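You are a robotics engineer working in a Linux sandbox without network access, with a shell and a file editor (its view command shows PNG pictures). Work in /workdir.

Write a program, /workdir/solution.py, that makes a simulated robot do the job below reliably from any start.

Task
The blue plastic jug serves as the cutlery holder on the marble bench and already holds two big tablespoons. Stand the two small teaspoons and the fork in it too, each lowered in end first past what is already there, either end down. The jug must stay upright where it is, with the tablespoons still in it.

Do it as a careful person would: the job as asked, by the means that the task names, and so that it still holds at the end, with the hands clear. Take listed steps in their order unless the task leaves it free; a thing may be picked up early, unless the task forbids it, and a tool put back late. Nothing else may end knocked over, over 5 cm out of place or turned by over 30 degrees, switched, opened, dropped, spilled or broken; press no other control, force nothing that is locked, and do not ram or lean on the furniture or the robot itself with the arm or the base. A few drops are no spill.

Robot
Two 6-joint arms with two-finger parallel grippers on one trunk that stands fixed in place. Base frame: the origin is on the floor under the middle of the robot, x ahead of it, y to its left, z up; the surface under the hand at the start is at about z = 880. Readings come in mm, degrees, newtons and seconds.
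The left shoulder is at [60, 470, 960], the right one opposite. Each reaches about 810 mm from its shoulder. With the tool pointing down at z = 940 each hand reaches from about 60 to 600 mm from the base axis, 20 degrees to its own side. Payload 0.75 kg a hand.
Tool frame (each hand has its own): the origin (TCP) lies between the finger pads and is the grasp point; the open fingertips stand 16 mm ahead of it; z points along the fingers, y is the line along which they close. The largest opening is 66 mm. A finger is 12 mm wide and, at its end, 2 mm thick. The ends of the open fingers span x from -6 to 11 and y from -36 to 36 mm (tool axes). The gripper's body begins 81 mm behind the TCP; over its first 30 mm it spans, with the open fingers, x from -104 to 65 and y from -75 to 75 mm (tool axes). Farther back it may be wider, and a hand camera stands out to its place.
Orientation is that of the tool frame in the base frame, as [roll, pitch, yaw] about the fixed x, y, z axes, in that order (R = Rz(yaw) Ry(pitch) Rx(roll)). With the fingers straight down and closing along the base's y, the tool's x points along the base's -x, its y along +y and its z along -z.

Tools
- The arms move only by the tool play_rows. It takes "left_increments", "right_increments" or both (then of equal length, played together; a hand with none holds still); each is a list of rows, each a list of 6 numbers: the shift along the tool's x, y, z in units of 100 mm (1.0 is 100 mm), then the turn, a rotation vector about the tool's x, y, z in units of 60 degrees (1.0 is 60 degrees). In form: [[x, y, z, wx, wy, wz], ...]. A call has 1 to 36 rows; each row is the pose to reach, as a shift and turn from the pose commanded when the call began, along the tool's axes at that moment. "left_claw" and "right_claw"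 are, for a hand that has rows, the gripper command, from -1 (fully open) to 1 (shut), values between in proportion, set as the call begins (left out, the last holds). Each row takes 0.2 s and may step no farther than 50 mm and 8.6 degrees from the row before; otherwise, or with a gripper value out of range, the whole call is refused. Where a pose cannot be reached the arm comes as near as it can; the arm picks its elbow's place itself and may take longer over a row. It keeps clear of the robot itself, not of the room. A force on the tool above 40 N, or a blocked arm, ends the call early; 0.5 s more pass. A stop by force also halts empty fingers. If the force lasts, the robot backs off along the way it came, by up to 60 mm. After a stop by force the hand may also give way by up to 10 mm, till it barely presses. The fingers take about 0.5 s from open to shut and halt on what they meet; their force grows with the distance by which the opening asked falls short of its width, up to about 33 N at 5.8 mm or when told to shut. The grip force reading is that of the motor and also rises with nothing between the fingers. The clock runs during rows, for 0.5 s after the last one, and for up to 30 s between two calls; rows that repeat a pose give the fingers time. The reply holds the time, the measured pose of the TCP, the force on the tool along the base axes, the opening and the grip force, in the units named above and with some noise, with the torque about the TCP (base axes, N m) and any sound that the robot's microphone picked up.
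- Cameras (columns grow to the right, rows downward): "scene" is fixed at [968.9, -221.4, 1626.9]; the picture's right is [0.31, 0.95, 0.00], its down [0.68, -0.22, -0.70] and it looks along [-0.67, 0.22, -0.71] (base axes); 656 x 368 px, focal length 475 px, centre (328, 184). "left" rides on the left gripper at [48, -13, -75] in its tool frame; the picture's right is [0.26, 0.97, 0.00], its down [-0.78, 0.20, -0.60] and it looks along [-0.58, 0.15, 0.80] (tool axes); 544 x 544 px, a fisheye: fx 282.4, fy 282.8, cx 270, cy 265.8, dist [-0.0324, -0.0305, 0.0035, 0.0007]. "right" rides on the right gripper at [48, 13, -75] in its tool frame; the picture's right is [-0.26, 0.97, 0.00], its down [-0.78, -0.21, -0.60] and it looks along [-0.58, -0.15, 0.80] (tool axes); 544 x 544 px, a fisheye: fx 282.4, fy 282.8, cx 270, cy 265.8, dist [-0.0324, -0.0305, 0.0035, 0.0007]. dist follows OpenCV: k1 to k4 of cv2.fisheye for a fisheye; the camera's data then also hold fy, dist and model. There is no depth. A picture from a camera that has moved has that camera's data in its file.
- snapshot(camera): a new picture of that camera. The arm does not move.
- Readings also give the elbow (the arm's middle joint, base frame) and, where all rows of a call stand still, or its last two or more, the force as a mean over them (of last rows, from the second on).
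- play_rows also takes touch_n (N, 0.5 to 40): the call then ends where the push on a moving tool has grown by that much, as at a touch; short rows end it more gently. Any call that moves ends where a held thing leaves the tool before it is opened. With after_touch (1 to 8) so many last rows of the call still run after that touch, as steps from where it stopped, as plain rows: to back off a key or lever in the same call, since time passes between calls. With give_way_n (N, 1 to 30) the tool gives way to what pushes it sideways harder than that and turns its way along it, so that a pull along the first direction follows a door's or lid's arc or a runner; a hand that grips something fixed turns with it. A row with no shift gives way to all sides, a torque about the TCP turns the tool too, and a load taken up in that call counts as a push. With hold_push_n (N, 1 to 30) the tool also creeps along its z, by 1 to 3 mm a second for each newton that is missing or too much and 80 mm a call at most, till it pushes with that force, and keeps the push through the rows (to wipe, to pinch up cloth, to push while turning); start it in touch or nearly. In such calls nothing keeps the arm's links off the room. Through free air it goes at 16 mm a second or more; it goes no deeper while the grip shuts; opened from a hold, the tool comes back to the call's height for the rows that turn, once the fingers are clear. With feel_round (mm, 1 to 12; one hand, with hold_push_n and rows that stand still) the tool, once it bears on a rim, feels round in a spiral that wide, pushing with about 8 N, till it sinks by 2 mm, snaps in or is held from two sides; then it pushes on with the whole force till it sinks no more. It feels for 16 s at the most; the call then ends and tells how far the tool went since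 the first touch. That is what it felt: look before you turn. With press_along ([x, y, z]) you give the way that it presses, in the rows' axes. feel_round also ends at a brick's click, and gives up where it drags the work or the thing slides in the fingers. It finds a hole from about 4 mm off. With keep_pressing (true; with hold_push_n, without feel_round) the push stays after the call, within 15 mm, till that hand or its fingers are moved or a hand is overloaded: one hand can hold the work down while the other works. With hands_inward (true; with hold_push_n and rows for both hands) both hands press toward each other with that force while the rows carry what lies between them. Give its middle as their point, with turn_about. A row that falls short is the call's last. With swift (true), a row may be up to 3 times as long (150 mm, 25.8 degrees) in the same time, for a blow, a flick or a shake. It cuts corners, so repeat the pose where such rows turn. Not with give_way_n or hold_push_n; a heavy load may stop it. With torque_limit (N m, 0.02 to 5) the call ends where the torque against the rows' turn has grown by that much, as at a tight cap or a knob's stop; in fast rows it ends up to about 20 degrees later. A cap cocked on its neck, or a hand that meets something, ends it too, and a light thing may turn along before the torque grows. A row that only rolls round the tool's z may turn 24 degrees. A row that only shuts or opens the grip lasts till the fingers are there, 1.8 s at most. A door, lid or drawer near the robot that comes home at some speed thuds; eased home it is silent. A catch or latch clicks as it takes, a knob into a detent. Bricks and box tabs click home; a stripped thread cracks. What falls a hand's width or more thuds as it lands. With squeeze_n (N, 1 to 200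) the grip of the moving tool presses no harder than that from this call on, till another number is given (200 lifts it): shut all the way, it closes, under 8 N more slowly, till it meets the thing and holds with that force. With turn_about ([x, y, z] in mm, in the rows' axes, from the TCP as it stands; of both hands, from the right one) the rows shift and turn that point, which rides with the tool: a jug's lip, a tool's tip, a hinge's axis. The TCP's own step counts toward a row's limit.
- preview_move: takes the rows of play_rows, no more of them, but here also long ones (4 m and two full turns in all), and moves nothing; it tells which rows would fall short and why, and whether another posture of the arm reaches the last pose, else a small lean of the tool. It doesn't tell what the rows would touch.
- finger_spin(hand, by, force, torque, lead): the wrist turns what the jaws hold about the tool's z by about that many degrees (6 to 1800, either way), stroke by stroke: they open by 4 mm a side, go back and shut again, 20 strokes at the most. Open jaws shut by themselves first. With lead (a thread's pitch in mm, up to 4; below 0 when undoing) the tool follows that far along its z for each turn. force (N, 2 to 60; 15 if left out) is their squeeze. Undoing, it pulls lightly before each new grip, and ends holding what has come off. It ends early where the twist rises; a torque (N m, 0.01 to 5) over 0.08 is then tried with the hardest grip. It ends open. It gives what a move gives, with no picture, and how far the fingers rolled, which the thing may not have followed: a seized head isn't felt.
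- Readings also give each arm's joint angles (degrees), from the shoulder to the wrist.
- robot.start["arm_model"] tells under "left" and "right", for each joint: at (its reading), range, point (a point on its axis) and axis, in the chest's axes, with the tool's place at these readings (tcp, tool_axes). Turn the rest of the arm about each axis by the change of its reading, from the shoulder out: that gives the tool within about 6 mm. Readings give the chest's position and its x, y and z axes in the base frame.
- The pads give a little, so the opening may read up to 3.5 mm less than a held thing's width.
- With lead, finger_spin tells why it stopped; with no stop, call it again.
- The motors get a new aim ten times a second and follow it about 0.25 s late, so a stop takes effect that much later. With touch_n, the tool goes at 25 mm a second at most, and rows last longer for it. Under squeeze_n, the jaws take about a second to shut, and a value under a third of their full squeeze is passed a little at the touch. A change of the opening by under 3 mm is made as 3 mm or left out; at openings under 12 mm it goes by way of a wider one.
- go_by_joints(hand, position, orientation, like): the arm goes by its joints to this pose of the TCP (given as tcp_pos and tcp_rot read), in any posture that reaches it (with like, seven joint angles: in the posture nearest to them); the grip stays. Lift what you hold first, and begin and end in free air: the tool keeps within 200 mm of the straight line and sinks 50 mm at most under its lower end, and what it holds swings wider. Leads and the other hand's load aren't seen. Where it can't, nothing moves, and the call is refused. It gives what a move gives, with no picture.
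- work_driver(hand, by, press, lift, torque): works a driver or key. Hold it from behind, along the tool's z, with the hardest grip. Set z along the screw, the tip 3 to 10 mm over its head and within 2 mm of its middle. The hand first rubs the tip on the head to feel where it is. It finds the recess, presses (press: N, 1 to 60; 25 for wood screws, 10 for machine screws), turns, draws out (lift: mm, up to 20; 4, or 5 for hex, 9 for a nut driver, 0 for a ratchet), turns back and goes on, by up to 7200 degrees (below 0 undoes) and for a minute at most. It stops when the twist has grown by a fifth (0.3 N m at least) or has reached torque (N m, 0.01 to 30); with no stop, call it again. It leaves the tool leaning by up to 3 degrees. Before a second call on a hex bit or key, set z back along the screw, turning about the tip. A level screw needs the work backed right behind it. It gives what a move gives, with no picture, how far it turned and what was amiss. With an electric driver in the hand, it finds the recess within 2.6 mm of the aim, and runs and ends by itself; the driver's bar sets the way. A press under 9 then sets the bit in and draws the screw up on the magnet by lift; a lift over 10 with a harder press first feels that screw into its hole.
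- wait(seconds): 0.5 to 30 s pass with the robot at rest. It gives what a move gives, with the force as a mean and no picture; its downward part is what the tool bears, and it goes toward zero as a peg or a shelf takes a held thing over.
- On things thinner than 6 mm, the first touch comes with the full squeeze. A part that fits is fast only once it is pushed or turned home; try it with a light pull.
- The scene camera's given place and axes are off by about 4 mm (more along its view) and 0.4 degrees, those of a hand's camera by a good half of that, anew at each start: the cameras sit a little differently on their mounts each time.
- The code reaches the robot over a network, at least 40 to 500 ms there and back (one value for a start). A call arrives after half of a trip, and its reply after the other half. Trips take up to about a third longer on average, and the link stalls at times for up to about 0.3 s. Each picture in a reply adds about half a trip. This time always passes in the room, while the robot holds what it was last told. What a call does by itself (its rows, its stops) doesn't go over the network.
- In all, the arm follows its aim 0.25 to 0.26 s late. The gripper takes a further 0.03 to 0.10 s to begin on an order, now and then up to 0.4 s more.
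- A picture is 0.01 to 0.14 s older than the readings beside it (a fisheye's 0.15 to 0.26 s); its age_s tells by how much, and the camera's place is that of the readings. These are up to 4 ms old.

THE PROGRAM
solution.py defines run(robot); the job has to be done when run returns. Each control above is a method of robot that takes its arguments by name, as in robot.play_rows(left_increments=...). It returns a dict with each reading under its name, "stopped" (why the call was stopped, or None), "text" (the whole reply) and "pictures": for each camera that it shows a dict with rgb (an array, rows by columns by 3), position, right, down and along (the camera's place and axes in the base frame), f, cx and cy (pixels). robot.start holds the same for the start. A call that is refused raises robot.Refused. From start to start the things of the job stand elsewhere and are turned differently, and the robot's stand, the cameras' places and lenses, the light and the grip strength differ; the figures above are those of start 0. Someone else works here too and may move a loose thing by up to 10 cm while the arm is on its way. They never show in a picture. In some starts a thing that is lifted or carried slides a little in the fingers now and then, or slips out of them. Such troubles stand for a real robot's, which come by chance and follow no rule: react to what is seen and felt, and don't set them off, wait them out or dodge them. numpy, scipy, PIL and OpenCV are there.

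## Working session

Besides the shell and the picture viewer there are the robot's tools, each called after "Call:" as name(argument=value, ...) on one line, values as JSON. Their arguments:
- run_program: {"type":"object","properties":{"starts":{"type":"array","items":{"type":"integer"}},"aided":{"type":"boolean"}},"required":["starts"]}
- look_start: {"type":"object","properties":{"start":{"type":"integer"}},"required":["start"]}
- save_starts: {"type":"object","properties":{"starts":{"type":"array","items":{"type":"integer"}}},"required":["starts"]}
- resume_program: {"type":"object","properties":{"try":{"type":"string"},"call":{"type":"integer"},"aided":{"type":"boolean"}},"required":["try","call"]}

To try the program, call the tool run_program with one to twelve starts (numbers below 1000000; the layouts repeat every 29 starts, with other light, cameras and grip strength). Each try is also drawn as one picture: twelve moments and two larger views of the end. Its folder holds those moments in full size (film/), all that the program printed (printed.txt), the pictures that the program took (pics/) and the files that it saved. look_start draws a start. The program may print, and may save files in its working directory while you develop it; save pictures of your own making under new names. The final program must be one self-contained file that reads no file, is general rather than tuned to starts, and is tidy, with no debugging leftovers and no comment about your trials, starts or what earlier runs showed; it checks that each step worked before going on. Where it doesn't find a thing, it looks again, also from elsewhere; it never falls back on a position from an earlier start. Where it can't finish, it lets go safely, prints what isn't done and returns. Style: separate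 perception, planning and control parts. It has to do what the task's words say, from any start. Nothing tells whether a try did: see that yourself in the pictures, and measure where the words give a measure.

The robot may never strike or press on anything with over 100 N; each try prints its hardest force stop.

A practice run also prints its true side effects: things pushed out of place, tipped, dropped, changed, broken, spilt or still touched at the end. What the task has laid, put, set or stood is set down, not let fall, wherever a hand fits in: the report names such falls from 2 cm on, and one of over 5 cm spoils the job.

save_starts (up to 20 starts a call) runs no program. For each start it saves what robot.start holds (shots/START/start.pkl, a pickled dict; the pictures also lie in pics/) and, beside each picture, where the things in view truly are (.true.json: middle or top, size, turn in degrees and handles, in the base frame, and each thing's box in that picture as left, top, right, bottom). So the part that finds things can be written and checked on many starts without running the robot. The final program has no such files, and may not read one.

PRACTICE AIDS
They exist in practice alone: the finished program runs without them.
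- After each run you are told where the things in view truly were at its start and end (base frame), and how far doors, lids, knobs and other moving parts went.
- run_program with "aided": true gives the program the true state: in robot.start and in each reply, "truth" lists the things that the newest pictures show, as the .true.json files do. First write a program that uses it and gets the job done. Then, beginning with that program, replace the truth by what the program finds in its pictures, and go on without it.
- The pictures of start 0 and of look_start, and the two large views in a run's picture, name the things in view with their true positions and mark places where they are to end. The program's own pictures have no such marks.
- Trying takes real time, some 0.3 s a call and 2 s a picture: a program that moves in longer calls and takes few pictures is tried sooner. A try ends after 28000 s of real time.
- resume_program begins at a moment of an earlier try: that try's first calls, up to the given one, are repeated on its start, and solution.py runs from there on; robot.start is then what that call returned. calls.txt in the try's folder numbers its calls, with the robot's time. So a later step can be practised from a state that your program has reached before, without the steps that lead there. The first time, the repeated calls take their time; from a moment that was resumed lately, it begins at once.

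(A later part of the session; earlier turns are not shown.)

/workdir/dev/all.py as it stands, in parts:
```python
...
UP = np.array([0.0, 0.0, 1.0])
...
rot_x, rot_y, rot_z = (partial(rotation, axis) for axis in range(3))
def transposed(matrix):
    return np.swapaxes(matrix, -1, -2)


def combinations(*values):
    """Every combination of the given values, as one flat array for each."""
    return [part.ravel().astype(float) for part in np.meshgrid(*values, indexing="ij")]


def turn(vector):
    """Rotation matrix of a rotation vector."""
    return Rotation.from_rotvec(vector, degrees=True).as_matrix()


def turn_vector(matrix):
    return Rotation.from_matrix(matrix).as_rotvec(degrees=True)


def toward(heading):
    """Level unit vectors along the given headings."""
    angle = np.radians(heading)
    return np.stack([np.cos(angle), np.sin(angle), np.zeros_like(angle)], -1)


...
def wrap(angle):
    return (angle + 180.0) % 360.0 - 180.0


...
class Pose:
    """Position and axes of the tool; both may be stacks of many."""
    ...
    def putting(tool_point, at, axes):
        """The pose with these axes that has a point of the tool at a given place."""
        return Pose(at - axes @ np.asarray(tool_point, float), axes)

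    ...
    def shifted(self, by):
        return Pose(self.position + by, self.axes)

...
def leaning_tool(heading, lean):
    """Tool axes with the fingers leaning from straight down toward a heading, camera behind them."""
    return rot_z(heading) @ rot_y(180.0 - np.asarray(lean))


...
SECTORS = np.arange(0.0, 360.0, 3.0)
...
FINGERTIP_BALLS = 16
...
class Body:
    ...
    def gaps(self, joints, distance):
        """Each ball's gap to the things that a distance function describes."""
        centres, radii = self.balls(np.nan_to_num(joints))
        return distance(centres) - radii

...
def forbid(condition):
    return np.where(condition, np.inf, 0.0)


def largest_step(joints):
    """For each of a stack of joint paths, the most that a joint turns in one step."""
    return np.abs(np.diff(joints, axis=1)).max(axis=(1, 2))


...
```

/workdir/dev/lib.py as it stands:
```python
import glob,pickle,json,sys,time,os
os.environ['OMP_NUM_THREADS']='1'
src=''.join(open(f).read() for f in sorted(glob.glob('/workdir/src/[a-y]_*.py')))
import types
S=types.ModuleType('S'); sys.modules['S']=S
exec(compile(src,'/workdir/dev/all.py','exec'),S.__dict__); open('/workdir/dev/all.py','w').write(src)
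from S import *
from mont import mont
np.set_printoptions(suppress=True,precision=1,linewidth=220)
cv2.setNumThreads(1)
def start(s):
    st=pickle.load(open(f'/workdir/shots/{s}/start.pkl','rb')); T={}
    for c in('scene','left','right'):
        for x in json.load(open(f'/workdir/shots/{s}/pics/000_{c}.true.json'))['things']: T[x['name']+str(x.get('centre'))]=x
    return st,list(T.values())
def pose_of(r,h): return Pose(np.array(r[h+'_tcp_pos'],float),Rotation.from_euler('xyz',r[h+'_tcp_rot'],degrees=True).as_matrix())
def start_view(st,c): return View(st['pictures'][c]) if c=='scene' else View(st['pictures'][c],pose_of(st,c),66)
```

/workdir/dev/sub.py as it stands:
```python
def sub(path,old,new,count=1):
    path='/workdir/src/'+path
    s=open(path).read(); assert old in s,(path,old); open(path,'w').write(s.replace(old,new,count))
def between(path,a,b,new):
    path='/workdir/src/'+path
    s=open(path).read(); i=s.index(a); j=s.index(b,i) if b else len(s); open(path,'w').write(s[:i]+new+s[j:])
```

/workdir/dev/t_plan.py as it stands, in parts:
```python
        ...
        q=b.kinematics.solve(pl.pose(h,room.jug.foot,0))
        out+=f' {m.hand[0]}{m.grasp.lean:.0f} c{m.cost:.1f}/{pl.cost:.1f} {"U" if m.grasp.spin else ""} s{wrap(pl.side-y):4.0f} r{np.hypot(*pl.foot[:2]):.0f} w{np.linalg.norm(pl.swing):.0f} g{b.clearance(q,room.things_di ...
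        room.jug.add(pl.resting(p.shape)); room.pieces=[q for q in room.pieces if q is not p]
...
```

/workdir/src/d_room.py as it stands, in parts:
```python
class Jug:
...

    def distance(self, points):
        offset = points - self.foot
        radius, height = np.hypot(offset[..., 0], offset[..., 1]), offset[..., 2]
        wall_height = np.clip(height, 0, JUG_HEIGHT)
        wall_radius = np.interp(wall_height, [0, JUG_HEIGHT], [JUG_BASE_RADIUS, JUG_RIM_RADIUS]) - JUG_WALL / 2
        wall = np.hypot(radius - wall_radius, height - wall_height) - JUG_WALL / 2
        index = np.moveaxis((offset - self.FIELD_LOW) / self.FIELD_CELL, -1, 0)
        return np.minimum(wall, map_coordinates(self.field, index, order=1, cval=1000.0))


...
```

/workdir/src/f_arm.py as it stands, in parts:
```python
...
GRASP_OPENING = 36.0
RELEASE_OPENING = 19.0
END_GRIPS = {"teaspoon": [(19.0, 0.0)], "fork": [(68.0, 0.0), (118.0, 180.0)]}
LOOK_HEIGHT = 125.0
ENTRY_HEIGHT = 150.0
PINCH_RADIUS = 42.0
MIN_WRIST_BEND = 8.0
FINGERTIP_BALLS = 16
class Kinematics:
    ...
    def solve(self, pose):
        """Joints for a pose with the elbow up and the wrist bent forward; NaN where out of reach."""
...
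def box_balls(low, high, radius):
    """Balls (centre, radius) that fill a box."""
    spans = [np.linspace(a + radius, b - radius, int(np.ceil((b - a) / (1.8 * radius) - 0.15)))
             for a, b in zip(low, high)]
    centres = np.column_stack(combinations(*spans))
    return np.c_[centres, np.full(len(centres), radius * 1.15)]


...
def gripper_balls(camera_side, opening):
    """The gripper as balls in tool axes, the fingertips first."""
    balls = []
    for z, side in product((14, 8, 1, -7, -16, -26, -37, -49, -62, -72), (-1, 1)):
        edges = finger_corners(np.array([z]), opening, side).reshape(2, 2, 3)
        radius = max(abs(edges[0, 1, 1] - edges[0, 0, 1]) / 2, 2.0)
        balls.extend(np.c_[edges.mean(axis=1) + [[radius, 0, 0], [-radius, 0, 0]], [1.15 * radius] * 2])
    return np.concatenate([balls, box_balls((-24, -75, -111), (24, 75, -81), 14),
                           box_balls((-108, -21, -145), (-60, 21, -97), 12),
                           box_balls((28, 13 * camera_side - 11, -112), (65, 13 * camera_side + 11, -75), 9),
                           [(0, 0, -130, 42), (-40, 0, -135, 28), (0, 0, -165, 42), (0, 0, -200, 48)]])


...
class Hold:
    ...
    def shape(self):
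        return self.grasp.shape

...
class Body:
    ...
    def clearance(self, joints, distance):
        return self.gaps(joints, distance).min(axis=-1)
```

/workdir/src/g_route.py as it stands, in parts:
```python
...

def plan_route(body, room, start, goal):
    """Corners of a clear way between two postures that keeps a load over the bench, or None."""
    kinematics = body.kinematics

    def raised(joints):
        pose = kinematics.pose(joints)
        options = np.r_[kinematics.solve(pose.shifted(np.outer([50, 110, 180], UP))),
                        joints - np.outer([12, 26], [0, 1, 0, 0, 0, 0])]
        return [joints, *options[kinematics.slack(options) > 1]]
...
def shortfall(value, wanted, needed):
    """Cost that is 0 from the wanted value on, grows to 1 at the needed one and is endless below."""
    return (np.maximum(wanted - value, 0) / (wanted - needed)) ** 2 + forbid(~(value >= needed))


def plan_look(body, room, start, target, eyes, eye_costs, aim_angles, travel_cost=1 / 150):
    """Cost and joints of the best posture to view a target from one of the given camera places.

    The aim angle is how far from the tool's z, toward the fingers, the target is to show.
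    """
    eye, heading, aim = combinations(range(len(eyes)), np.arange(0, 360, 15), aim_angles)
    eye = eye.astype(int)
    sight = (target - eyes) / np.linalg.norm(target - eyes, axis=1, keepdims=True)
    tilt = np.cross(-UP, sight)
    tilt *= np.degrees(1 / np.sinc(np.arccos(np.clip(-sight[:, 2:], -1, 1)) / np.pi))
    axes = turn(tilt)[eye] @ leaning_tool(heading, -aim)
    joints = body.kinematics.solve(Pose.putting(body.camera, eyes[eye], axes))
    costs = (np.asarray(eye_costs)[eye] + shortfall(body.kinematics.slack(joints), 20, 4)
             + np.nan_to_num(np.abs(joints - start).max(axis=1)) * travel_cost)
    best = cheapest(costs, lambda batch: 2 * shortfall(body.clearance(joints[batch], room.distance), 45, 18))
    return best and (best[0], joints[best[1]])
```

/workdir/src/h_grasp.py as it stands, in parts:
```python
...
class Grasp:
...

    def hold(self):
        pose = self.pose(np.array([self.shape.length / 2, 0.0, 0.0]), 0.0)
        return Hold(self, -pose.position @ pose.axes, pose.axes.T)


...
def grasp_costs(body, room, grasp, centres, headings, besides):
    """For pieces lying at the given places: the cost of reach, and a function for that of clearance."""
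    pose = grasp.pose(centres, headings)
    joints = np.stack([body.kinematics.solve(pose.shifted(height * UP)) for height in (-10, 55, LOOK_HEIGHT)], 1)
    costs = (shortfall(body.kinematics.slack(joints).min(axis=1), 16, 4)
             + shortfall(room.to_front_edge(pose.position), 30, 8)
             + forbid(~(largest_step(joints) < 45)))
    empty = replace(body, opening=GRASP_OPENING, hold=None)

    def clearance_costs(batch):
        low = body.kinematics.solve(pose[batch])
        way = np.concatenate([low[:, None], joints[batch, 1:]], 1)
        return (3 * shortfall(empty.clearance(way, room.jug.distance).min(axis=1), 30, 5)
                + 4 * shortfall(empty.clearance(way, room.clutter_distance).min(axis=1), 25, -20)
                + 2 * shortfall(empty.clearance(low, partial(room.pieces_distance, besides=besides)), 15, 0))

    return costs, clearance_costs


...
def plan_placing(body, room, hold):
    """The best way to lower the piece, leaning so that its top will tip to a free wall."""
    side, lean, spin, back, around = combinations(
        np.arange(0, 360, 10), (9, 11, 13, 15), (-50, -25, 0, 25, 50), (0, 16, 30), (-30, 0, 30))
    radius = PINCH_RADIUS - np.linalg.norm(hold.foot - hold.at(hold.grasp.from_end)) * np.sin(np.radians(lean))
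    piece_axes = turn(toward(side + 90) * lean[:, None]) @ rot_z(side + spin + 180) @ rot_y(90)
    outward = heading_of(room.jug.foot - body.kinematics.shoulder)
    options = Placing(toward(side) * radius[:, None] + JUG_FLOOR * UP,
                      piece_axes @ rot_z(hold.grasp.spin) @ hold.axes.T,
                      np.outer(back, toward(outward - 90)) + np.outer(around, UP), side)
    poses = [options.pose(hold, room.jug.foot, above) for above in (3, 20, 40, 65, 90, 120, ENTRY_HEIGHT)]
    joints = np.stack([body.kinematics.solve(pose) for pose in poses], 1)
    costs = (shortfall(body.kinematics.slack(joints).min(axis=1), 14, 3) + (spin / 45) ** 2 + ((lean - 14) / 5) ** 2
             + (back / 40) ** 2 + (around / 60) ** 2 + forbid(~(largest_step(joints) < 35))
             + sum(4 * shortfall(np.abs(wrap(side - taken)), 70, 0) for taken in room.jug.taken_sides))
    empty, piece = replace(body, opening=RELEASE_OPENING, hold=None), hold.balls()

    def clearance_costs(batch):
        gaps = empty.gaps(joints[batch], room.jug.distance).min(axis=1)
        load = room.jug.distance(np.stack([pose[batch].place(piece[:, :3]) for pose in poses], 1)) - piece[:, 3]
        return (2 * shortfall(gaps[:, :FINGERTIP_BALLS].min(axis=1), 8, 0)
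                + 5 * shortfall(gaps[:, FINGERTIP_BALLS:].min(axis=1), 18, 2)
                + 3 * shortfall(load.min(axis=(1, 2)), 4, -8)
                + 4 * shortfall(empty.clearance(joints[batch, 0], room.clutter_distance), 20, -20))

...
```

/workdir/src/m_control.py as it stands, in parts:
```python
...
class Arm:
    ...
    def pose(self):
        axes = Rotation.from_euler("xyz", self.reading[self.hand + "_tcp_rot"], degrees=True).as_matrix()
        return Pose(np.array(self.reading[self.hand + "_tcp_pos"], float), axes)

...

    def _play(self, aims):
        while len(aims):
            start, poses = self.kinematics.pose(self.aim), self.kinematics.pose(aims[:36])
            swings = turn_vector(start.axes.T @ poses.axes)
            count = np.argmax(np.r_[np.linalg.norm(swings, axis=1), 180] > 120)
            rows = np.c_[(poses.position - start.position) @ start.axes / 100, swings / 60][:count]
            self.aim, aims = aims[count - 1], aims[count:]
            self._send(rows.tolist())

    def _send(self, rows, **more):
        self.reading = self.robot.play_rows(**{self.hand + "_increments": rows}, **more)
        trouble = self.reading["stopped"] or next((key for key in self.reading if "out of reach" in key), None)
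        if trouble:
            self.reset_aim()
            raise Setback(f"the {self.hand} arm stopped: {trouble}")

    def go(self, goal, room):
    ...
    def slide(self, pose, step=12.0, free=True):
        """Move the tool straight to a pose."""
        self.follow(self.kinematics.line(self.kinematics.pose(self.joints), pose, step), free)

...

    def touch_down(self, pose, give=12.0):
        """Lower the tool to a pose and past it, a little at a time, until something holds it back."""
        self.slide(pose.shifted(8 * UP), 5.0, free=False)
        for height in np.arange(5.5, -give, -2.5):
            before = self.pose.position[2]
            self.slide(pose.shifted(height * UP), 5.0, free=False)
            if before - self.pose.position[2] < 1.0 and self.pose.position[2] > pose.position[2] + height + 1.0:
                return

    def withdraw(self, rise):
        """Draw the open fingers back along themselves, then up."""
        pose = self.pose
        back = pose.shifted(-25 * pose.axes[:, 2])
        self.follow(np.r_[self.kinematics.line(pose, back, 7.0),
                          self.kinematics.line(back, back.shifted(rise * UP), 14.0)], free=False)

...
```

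View /workdir/dev/m.png

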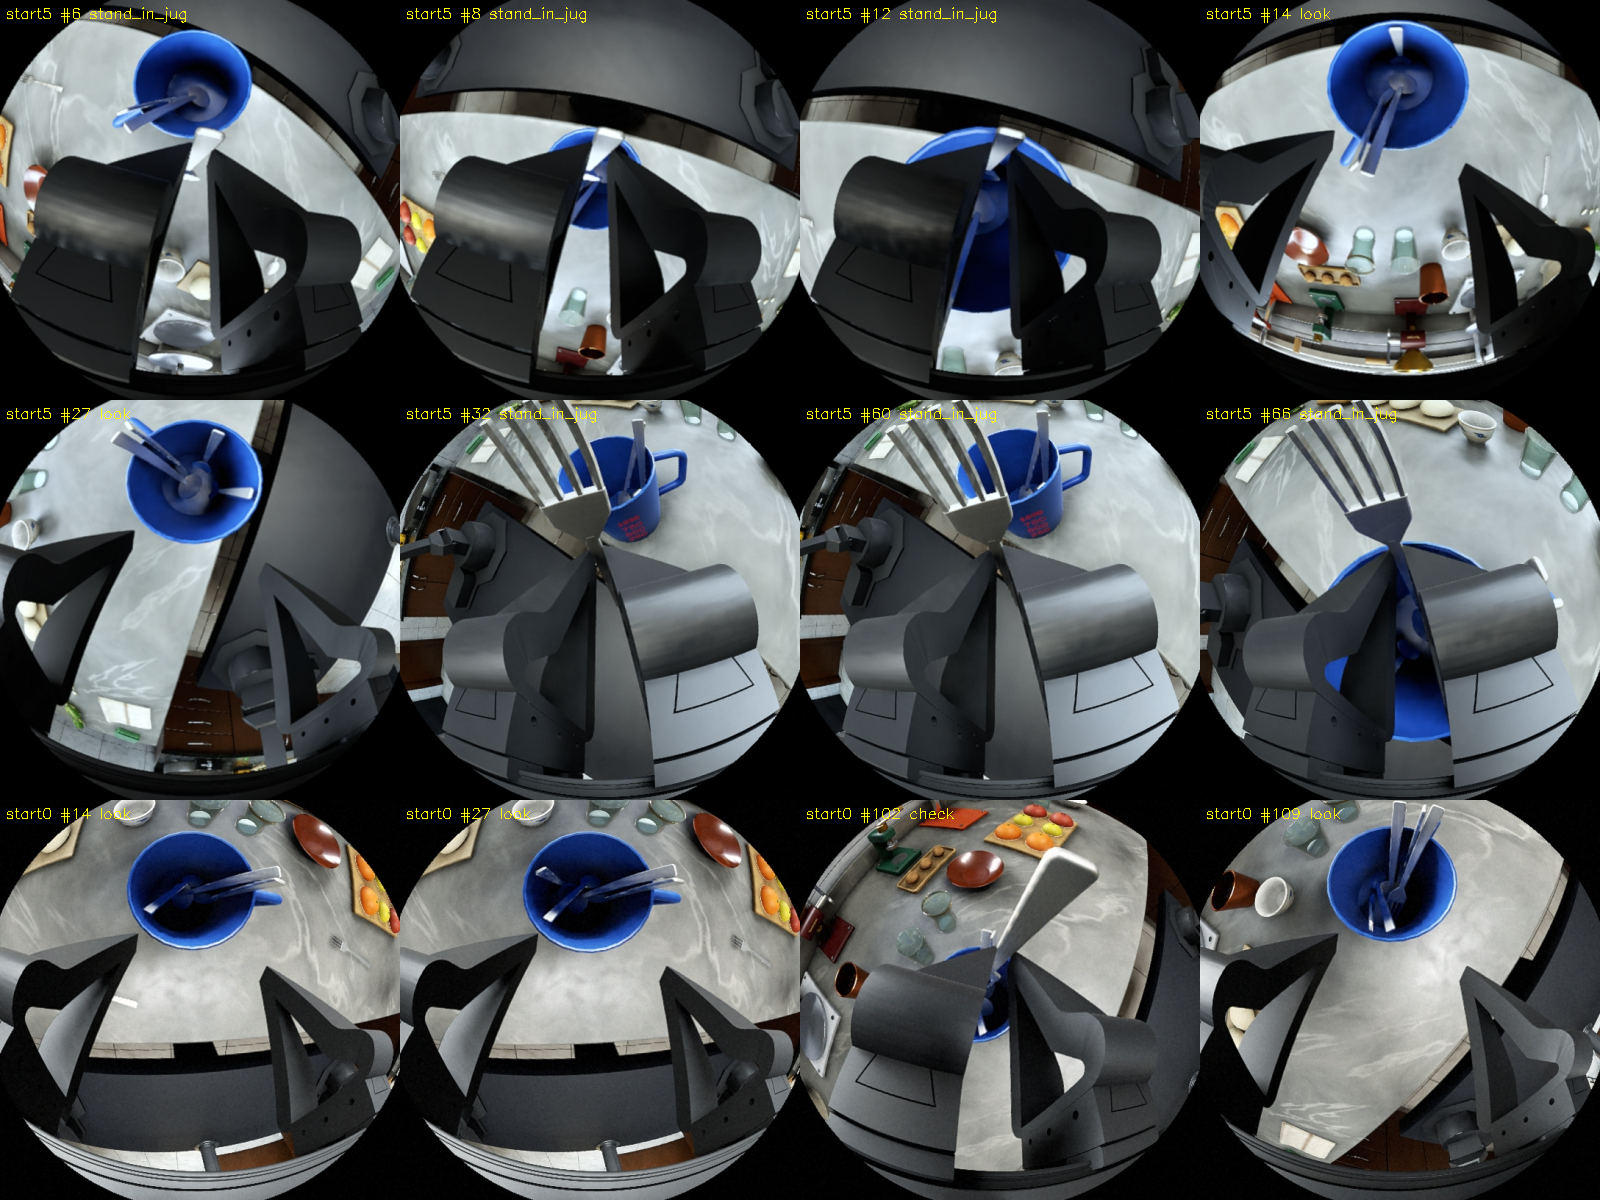

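```bash
cd /workdir/dev; cat > e1.py <<'E'
from sub import *
# --- gripper lug, constants
sub('f_arm.py','''box_balls((-108, -21, -145), (-60, 21, -97), 12),''','''box_balls((-110, -21, -143), (-56, 21, -97), 12),
                           box_balls((-60, -21, -115), (-24, 21, -86), 10),''')
sub('f_arm.py','''RELEASE_OPENING = 19.0''','''RELEASE_OPENING = 26.0''')
sub('f_arm.py','''LOOK_HEIGHT = 125.0
''','''LOOK_HEIGHTS = (100.0, 45.0)
CAMERA_FROM_TIP = np.array([44.0, 0.0, -91.0])
''')
sub('f_arm.py','''PINCH_RADIUS = 42.0
''','')
# --- looks
between('g_route.py','def plan_look(','    joints = body.kinematics.solve(Pose.putting(body.camera','''def plan_look(body, room, start, target, eyes, eye_costs, aim_angles, travel_cost=1 / 150):
    """Cost and joints of the best posture to view a target from one of the given camera places.

    The aim angle is how far from the tool's z, toward the fingers, the target is to show.  With a
    piece in the fingers it is also to show off to the side, where the piece does not hide it.
    """
    eye, heading, aim = combinations(range(len(eyes)), np.arange(0, 360, 15), aim_angles)
    eye = eye.astype(int)
    sight = (target - eyes) / np.linalg.norm(target - eyes, axis=1, keepdims=True)
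    tilt = np.cross(-UP, sight)
    tilt *= np.degrees(1 / np.sinc(np.arccos(np.clip(-sight[:, 2:], -1, 1)) / np.pi))
    aside = 0.0 if body.hold is None else 15.0 * np.sign(body.camera[1])
    axes = turn(tilt)[eye] @ leaning_tool(heading, 0.0) @ rot_x(aside) @ rot_y(aim)
''')
sub('h_grasp.py','''    def hold(self):
        pose''','''    def look_pose(self, centre, heading, height):
        """A pose on the way there, set back so that the camera sees the piece's near end too."""
        tail = self.shape.length - self.from_end if self.spin else self.from_end
        camera = leaning_tool(0.0, self.lean) @ CAMERA_FROM_TIP
        back = tail + 15 + camera[0] + (height + camera[2]) * np.tan(np.radians(self.lean - 15))
        return self.pose(centre, heading).shifted(height * UP - max(back, 0) * toward(heading + self.spin))

    def hold(self):
        pose''')
sub('h_grasp.py','''    joints = np.stack([body.kinematics.solve(pose.shifted(height * UP)) for height in (-10, 55, LOOK_HEIGHT)], 1)
''','''    way = [pose.shifted(-10 * UP), pose.shifted(45 * UP),
           *(grasp.look_pose(centres, headings, height) for height in LOOK_HEIGHTS[::-1])]
    joints = np.stack([body.kinematics.solve(stop) for stop in way], 1)
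''')
sub('h_grasp.py','''        way = np.concatenate([low[:, None], joints[batch, 1:]], 1)
        return (3 * shortfall(empty.clearance(way, room.jug.distance).min(axis=1), 30, 5)
                + 4 * shortfall(empty.clearance(way, room.clutter_distance).min(axis=1), 25, -20)''','''        stops = np.concatenate([low[:, None], joints[batch, 1:]], 1)
        return (3 * shortfall(empty.clearance(stops, room.jug.distance).min(axis=1), 30, 5)
                + 4 * shortfall(empty.clearance(stops, room.clutter_distance).min(axis=1), 25, -20)''')
# --- placing
between('h_grasp.py','    side, lean, spin, back, around = combinations(','    piece_axes =','''    side, radius, lean, spin, back, around = combinations(
        np.arange(0, 360, 12), (10, 16, 22), (11, 14, 17), (-50, -25, 0, 25, 50), (0, 16, 30), (-30, 0, 30))
''')
sub('h_grasp.py','''(spin / 45) ** 2 + ((lean - 14) / 5) ** 2
''','''(spin / 45) ** 2
             + ((lean - 17) / 6) ** 2 + ((radius - 12) / 10) ** 2
''')
# --- control
sub('m_control.py','''    def _play(self, aims):
        while len(aims):''','''    def _play(self, aims):
        aims = within_row_limits(self.kinematics, np.vstack([self.aim, aims]))
        while len(aims):''')
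sub('m_control.py','''        self.reading = self.robot.play_rows(**{self.hand + "_increments": rows}, **more)
        trouble = self.reading["stopped"] or next((key for key in self.reading if "out of reach" in key), None)
''','''        try:
            self.reading = self.robot.play_rows(**{self.hand + "_increments": rows}, **more)
            trouble = self.reading["stopped"] or next((key for key in self.reading if "out of reach" in key), None)
        except self.robot.Refused as refusal:
            trouble = str(refusal)
''')
sub('g_route.py','''def plan_route(''','''def within_row_limits(kinematics, path):
    """The path from its second posture on, with steps that are too long for one row divided up."""
    poses = kinematics.pose(path)
    shift = np.linalg.norm(np.diff(poses.position, axis=0), axis=1)
    swing = np.linalg.norm(turn_vector(poses.axes[1:] @ transposed(poses.axes[:-1])), axis=1)
    parts = np.maximum(shift / 42.0, swing / 7.5).astype(int) + 1
    return np.concatenate([np.linspace(a, b, count + 1)[1:] for a, b, count in zip(path, path[1:], parts)])


def plan_route(''')
between('m_control.py','    def touch_down(','    def withdraw(','''    def touch_down(self, pose, start=8.0, give=12.0):
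        """Lower the tool from above a pose to below it, a little at a time, until something holds it back."""
        self.slide(pose.shifted(start * UP), 5.0, free=False)
        for height in np.arange(start - 2.5, -give, -2.5):
            before = self.pose.position[2]
            self.slide(pose.shifted(height * UP), 5.0, free=False)
            if before - self.pose.position[2] < 1.2 and self.pose.position[2] > pose.position[2] + height + 2.5:
                return

''')
E
python3 e1.py; (python3 t_plan.py 0 15 > o1.txt 2>&1 &  python3 t_plan.py 15 29 > o2.txt 2>&1; wait; cat o1.txt o2.txt)
```

```text
 0 e287 | t l43 c4.2/4.2  s  76 r10 w16 g9 | t l48 c4.7/4.7  s  16 r10 w16 g1 | f R(r7.3) l48 c3.5/3.5  s 136 r10 w16 g11 6s
 1 e356 | t l48 c4.6/4.4  s  65 r10 w16 g6 | t l37 c8.3/7.6  s 101 r10 w16 g3 | f l48 c3.8/3.8  s 149 r10 w16 g11 4s
 2 e269 | t R(l8.6) l48 c5.4/5.4  s -76 r10 w16 g4 | t R(l10.3) l48 c6.3/6.3  s-124 r10 w16 g3 | f r37 c5.7/5.6 U s -40 r16 w16 g9 10s
 3 e293 | t R(l8.5) l48 c4.2/4.2  s -40 r10 w0 g8 | t l48 c4.4/4.4  s  68 r10 w16 g7 | f l48 c3.3/3.3  s   8 r10 w0 g6 15s
 4 e242 | t l43 c4.6/4.1  s  88 r10 w0 g10 | t R(l9.7) l43 c4.4/4.4  s -44 r10 w16 g7 | f r48 c4.0/4.0  s-176 r16 w16 g6 14s
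 5 e248 | t l48 c4.1/4.1  s -37 r10 w0 g6 | t l43 c4.4/4.4  s  95 r10 w16 g5 | f r43 c5.3/5.3 U s 155 r10 w16 g6 13s
 6 e290 | t l48 c4.6/4.2  s -37 r10 w0 g7 | t l37 c6.5/6.4  s -73 r10 w0 g4 | f r37 c3.0/3.0  s  71 r10 w16 g13 10s
 7 e350 | t R(l7.5) l48 c4.2/4.2  s  65 r10 w0 g6 | t R(l7.6) l43 c4.3/4.3  s -67 r10 w16 g6 | f r43 c7.0/5.1 U s-175 r10 w16 g6 13s
 8 e296 | t R(l8.5) l43 c4.2/4.2  s -59 r10 w16 g10 | t l48 c7.4/7.4  s -71 r10 w16 g8 | f r48 c3.0/3.0 U s  13 r10 w16 g4 10s
 9 e350 | t l37 c5.9/4.7  s  81 r10 w0 g7 | t R(l10.3) l48 c5.9/5.9  s-123 r10 w16 g1 | f l37 c8.8/4.1  s  45 r10 w16 g6 12s
10 e269 | t l43 c4.3/4.3  s  90 r10 w16 g8 | t R(l10.1) l48 c6.4/6.4  s 150 r10 w16 g3 | f r37 c6.5/6.4  s-150 r10 w16 g2 7s
11 e296 | t l37 c7.7/5.0  s  82 r16 w16 g6 | t R(l8.1) l48 c4.7/4.7  s  10 r10 w16 g1 | f R(r8.3) l48 c3.7/3.4  s 142 r10 w0 g11 13s
12 e341 | t l48 c4.3/4.3  s -38 r10 w0 g6 | t l48 c4.3/4.3  s  70 r10 w0 g8 | f r37 c5.5/5.5  s 154 r10 w16 g6 9s
13 e293 | t l43 c4.6/4.0  s  93 r10 w0 g6 | t l48 c4.8/4.8  s   9 r10 w0 g-0 | f R(r7.0) l48 c3.6/3.5  s -63 r10 w16 g11 11s
14 e257 | t r48 c6.2/6.2  s-121 r10 w16 g1 | t R(l9.4) l43 c6.3/6.3  s 107 r10 w16 g3 | f r37 c4.5/4.5 U s -73 r10 w16 g10 7s
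15 e308 | t l43 c4.3/4.3  s -52 r10 w16 g10 | t l37 c7.5/6.3  s  68 r16 w16 g4 | f R(r6.6) r48 c3.5/3.5  s 152 r10 w16 g11 10s
16 e266 | t l48 c4.7/4.1  s -39 r10 w0 g7 | t R(l9.8) l48 c5.4/5.4  s  21 r10 w16 g0 | f r37 c3.3/3.2  s  93 r10 w0 g9 14s
17 e251 | t l43 c4.2/4.2  s  90 r10 w0 g8 | t l48 c5.1/5.1  s  18 r10 w16 g1 | f r37 c3.6/3.6 U s -66 r10 w16 g10 12s
18 e284 | t R(l9.4) l43 c4.1/4.1  s -60 r10 w0 g10 | t l48 c6.1/6.1  s-120 r16 w0 g1 | f r37 c3.0/3.0  s  12 r10 w16 g6 13s
19 e356 | t R(l7.6) l43 c4.1/4.1  s  93 r10 w0 g5 | t R(l8.0) l48 c4.7/4.7  s   9 r10 w16 g1 | f R(r7.4) l48 c3.8/3.4  s 153 r10 w0 g11 16s
21 e248 | t l37 c5.3/4.5  s -53 r10 w16 g7 | t l48 c6.7/5.9  s 151 r16 w16 g1 | f r37 c3.0/3.0  s   7 r10 w0 g6 11s
22 e302 | t l48 c4.4/4.4  s  12 r10 w16 g1 | t R(l8.1) l43 c4.9/4.9  s  96 r10 w0 g4 | f R(r8.0) l48 c3.8/3.5  s-168 r16 w16 g6 14s
23 e344 | t NONE | t NONE | f r37 c4.0/3.0  s -45 r10 w16 g13 7s
24 e278 | t l43 c4.4/4.4  s -58 r10 w16 g10 | t l48 c6.7/6.6  s-118 r16 w16 g1 | f R(r7.5) l48 c4.2/4.2  s-166 r16 w16 g6 11s
25 e242 | t l37 c5.5/5.5  s  89 r16 w16 g6 | t R(l13.6) l48 c8.4/8.4  s 101 r10 w16 g6 | f R(r7.2) l48 c4.0/4.0 U s-163 r10 w16 g6 8s
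26 e272 | t l48 c4.3/4.3  s -39 r10 w0 g6 | t l43 c4.3/4.3  s  81 r10 w0 g10 | f l48 c3.5/3.4 U s   9 r10 w0 g3 14s
27 e296 | t R(l7.6) l48 c4.1/4.1  s -42 r10 w0 g8 | t R(l9.0) l48 c5.2/5.2  s  18 r10 w16 g1 | f R(r6.4) r37 c3.2/3.2  s  66 r10 w0 g11 20s
28 e251 | t l48 c3.8/3.8  s  14 r10 w0 g-2 | t R(l7.4) l43 c4.2/4.2  s  74 r10 w0 g8 | f r48 c3.4/3.4  s-166 r16 w16 g6 11s
```

```bash
cd /workdir/dev; cat > e2.py <<'E'
from sub import *
sub('h_grasp.py','(10, 16, 22), (11, 14, 17)','(12, 17, 22), (11, 14, 17)')
sub('h_grasp.py','''((lean - 17) / 6) ** 2 + ((radius - 12) / 10) ** 2
''','''((lean - 16) / 6) ** 2 + ((radius - 15) / 9) ** 2 + room.jug.side_costs(side)
''')
sub('h_grasp.py','''forbid(~(largest_step(joints) < 35))
             + sum(4 * shortfall(np.abs(wrap(side - taken)), 70, 0) for taken in room.jug.taken_sides))''','''forbid(~(largest_step(joints) < 35)))''')
sub('h_grasp.py','''.min(axis=1), 8, 0)
                + 5 * shortfall(gaps[:, FINGERTIP_BALLS:].min(axis=1), 18, 2)
                + 3 * shortfall(load.min(axis=(1, 2)), 4, -8)''','''.min(axis=1), 5, -1)
                + 4 * shortfall(gaps[:, FINGERTIP_BALLS:].min(axis=1), 14, -2)
                + 5 * shortfall(load.min(axis=(1, 2)), 4, -8)''')
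sub('d_room.py','''    def distance(self, points):
        offset = points - self.foot''','''    def side_costs(self, sides):
        """What it costs to lean a piece toward these sides, for the nearness of those that are taken."""
        to_stems = np.abs(wrap(sides[:, None] - SECTORS[self.stems])).min(axis=1, initial=180.0)
        return (4 * shortfall(to_stems, 85, 30)
                + sum(6 * shortfall(np.abs(wrap(sides - taken)), 75, 0) for taken in self.taken_sides))

    def distance(self, points):
        offset = points - self.foot''')
E
python3 e2.py; sed -i 's/ g{b.clear/ l{np.degrees(np.arccos(abs((pl.axes@h.axes)[2,0]))):.0f} g{b.clear/' t_plan.py; (python3 t_plan.py 0 15 > o1.txt 2>&1 &  python3 t_plan.py 15 29 > o2.txt 2>&1; wait; cat o1.txt o2.txt)
```

```text
 0 e287 | t l43 c4.8/4.8  s 100 r12 w16 l11 g6 | t l48 c7.4/7.4  s 148 r12 w16 l14 g1 | f R(r9.2) l48 c5.4/5.4  s -92 r22 w16 l17 g1 5s
 1 e356 | t l37 c5.7/5.6  s  89 r17 w16 l14 g5 | t R(l9.1) l48 c5.8/5.8  s-175 r17 w16 l11 g-3 | f l48 c5.6/5.6  s-115 r22 w16 l17 g1 5s
 2 e269 | t R(l6.7) l48 c3.4/3.4  s-124 r17 w16 l14 g0 | t R(l7.5) l48 c3.5/3.5  s 152 r17 w16 l14 g0 | f r37 c7.6/7.5 U s -40 r12 w16 l11 g9 10s
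 3 e293 | t R(l7.5) l48 c3.2/3.2  s-124 r17 w0 l14 g1 | t l37 c4.9/4.9  s -64 r17 w0 l14 g5 | f l48 c3.8/3.8  s-172 r17 w16 l11 g5 10s
 4 e242 | t l48 c4.3/3.8  s 148 r17 w16 l14 g-1 | t R(l10.1) l43 c4.8/4.8  s  88 r12 w0 l14 g9 | f r48 c4.3/4.3  s-152 r17 w16 l11 g2 10s
 5 e248 | t l48 c4.4/4.4  s-121 r17 w16 l14 g-2 | t l43 c4.6/4.6  s  95 r12 w16 l14 g4 | f r43 c3.7/3.7 U s 167 r17 w16 l11 g2 8s
 6 e290 | t l48 c4.3/3.9  s-121 r17 w16 l14 g-1 | t l37 c5.1/5.1  s -61 r17 w0 l14 g5 | f r43 c4.6/4.6  s 107 r12 w16 l11 g9 6s
 7 e350 | t R(l7.8) l43 c4.5/4.5  s -67 r12 w16 l14 g5 | t R(l8.0) l48 c4.7/4.7  s 101 r22 w16 l11 g1 | f r43 c5.4/3.5 U s 173 r17 w16 l11 g2 9s
 8 e296 | t R(l8.6) l48 c4.2/4.2  s -71 r22 w16 l11 g3 | t l48 c4.8/4.8  s-167 r17 w0 l11 g-2 | f r48 c6.1/6.1 U s-107 r17 w16 l11 g5 9s
 9 e350 | t l37 c5.7/4.6  s  93 r22 w0 l11 g6 | t R(l8.3) l48 c3.9/3.9  s-123 r17 w16 l14 g-1 | f R(r9.2) l48 c3.4/3.3  s 153 r22 w0 l11 g4 11s
10 e269 | t l48 c3.3/3.3  s 150 r17 w16 l14 g1 | t R(l8.6) l43 c4.9/4.9  s  90 r12 w16 l14 g6 | f r37 c6.0/5.9  s-150 r12 w16 l14 g2 6s
11 e296 | t l37 c7.2/4.4  s  94 r22 w0 l11 g6 | t R(l8.0) l48 c4.6/4.6  s 154 r17 w16 l14 g0 | f R(r9.2) l48 c4.6/4.4  s-170 r17 w16 l11 g5 9s
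12 e341 | t l48 c4.3/4.3  s -74 r22 w16 l11 g2 | t l43 c4.6/4.6  s  94 r12 w16 l14 g5 | f r37 c5.0/5.0  s 154 r12 w16 l11 g5 5s
13 e293 | t l48 c4.7/3.9  s 153 r17 w16 l14 g0 | t l43 c4.5/4.5  s  93 r12 w0 l14 g5 | f r37 c7.1/6.2  s-123 r22 w16 l17 g0 5s
14 e257 | t r48 c4.2/4.1  s-121 r17 w16 l14 g-1 | t R(l8.2) l37 c5.1/5.1  s  95 r22 w16 l11 g6 | f r37 c4.0/4.0 U s -73 r22 w16 l11 g5 6s
15 e308 | t l37 c4.7/4.7  s -64 r17 w16 l14 g5 | t l37 c8.7/7.5  s  68 r12 w16 l14 g5 | f R(r6.1) r48 c2.7/2.7 U s 176 r17 w16 l11 g5 9s
16 e266 | t l48 c4.5/3.9  s-123 r17 w16 l14 g-1 | t R(l9.8) l48 c5.4/5.4  s -75 r12 w0 l11 g5 | f r48 c3.0/3.0 U s 165 r17 w16 l11 g5 9s
17 e251 | t l48 c3.5/3.2  s 150 r17 w0 l14 g1 | t l48 c3.8/3.8  s-126 r17 w16 l14 g1 | f r37 c3.7/3.7 U s -66 r22 w16 l11 g5 9s
18 e284 | t R(l9.5) l48 c4.1/4.1  s -72 r22 w0 l11 g3 | t l48 c4.6/4.6  s-168 r17 w0 l11 g-2 | f r48 c5.4/5.4  s 108 r22 w16 l17 g1 11s
19 e356 | t R(l7.6) l48 c4.1/4.1  s 153 r17 w16 l14 g0 | t R(l8.0) l43 c4.6/4.6  s  93 r12 w0 l14 g4 | f R(r7.9) l48 c4.3/3.9  s-159 r17 w16 l11 g4 10s
21 e248 | t l37 c5.4/4.6  s -65 r17 w16 l14 g5 | t l48 c3.8/3.0  s 151 r17 w16 l14 g1 | f r48 c4.8/4.8  s-113 r17 w16 l11 g5 7s
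22 e302 | t l48 c4.4/4.4  s 144 r17 w16 l14 g-2 | t R(l8.5) l37 c5.3/5.3  s  96 r12 w0 l14 g5 | f R(r7.9) l48 c3.6/3.3  s-168 r17 w16 l11 g5 9s
23 e344 | t R(l7.9) l48 c4.6/4.6  s-129 r22 w16 l11 g-2 | t R(l9.7) l48 c5.7/5.7  s 147 r22 w16 l11 g-4 | f r37 c5.1/4.1  s -81 r22 w16 l11 g4 8s
24 e278 | t l48 c4.4/4.3  s -70 r22 w16 l11 g3 | t l48 c4.8/4.8  s-166 r17 w16 l11 g-2 | f R(r7.7) l48 c4.4/4.4 U s-118 r17 w16 l14 g3 9s
25 e242 | t l48 c4.8/4.8  s-163 r17 w16 l11 g-1 | t R(l10.0) l43 c4.8/4.8  s 101 r12 w16 l11 g6 | f R(r8.5) l43 c5.3/5.3 U s 149 r17 w16 l11 g5 8s
26 e272 | t l48 c4.1/4.1  s-123 r17 w16 l14 g-1 | t l43 c4.5/4.5  s  93 r12 w0 l14 g4 | f l48 c3.0/2.9 U s 165 r17 w16 l11 g5 9s
27 e296 | t R(l6.8) l48 c3.3/3.3  s-126 r17 w16 l14 g1 | t R(l9.4) l48 c5.6/5.6  s -78 r12 w0 l11 g4 | f R(r6.5) r48 c3.3/3.3  s 102 r22 w16 l11 g4 14s
28 e251 | t l48 c4.3/4.3  s -70 r22 w16 l11 g3 | t R(l7.7) l37 c4.5/4.5  s  98 r12 w0 l14 g4 | f r48 c2.1/2.1  s-166 r17 w16 l11 g5 8s
```

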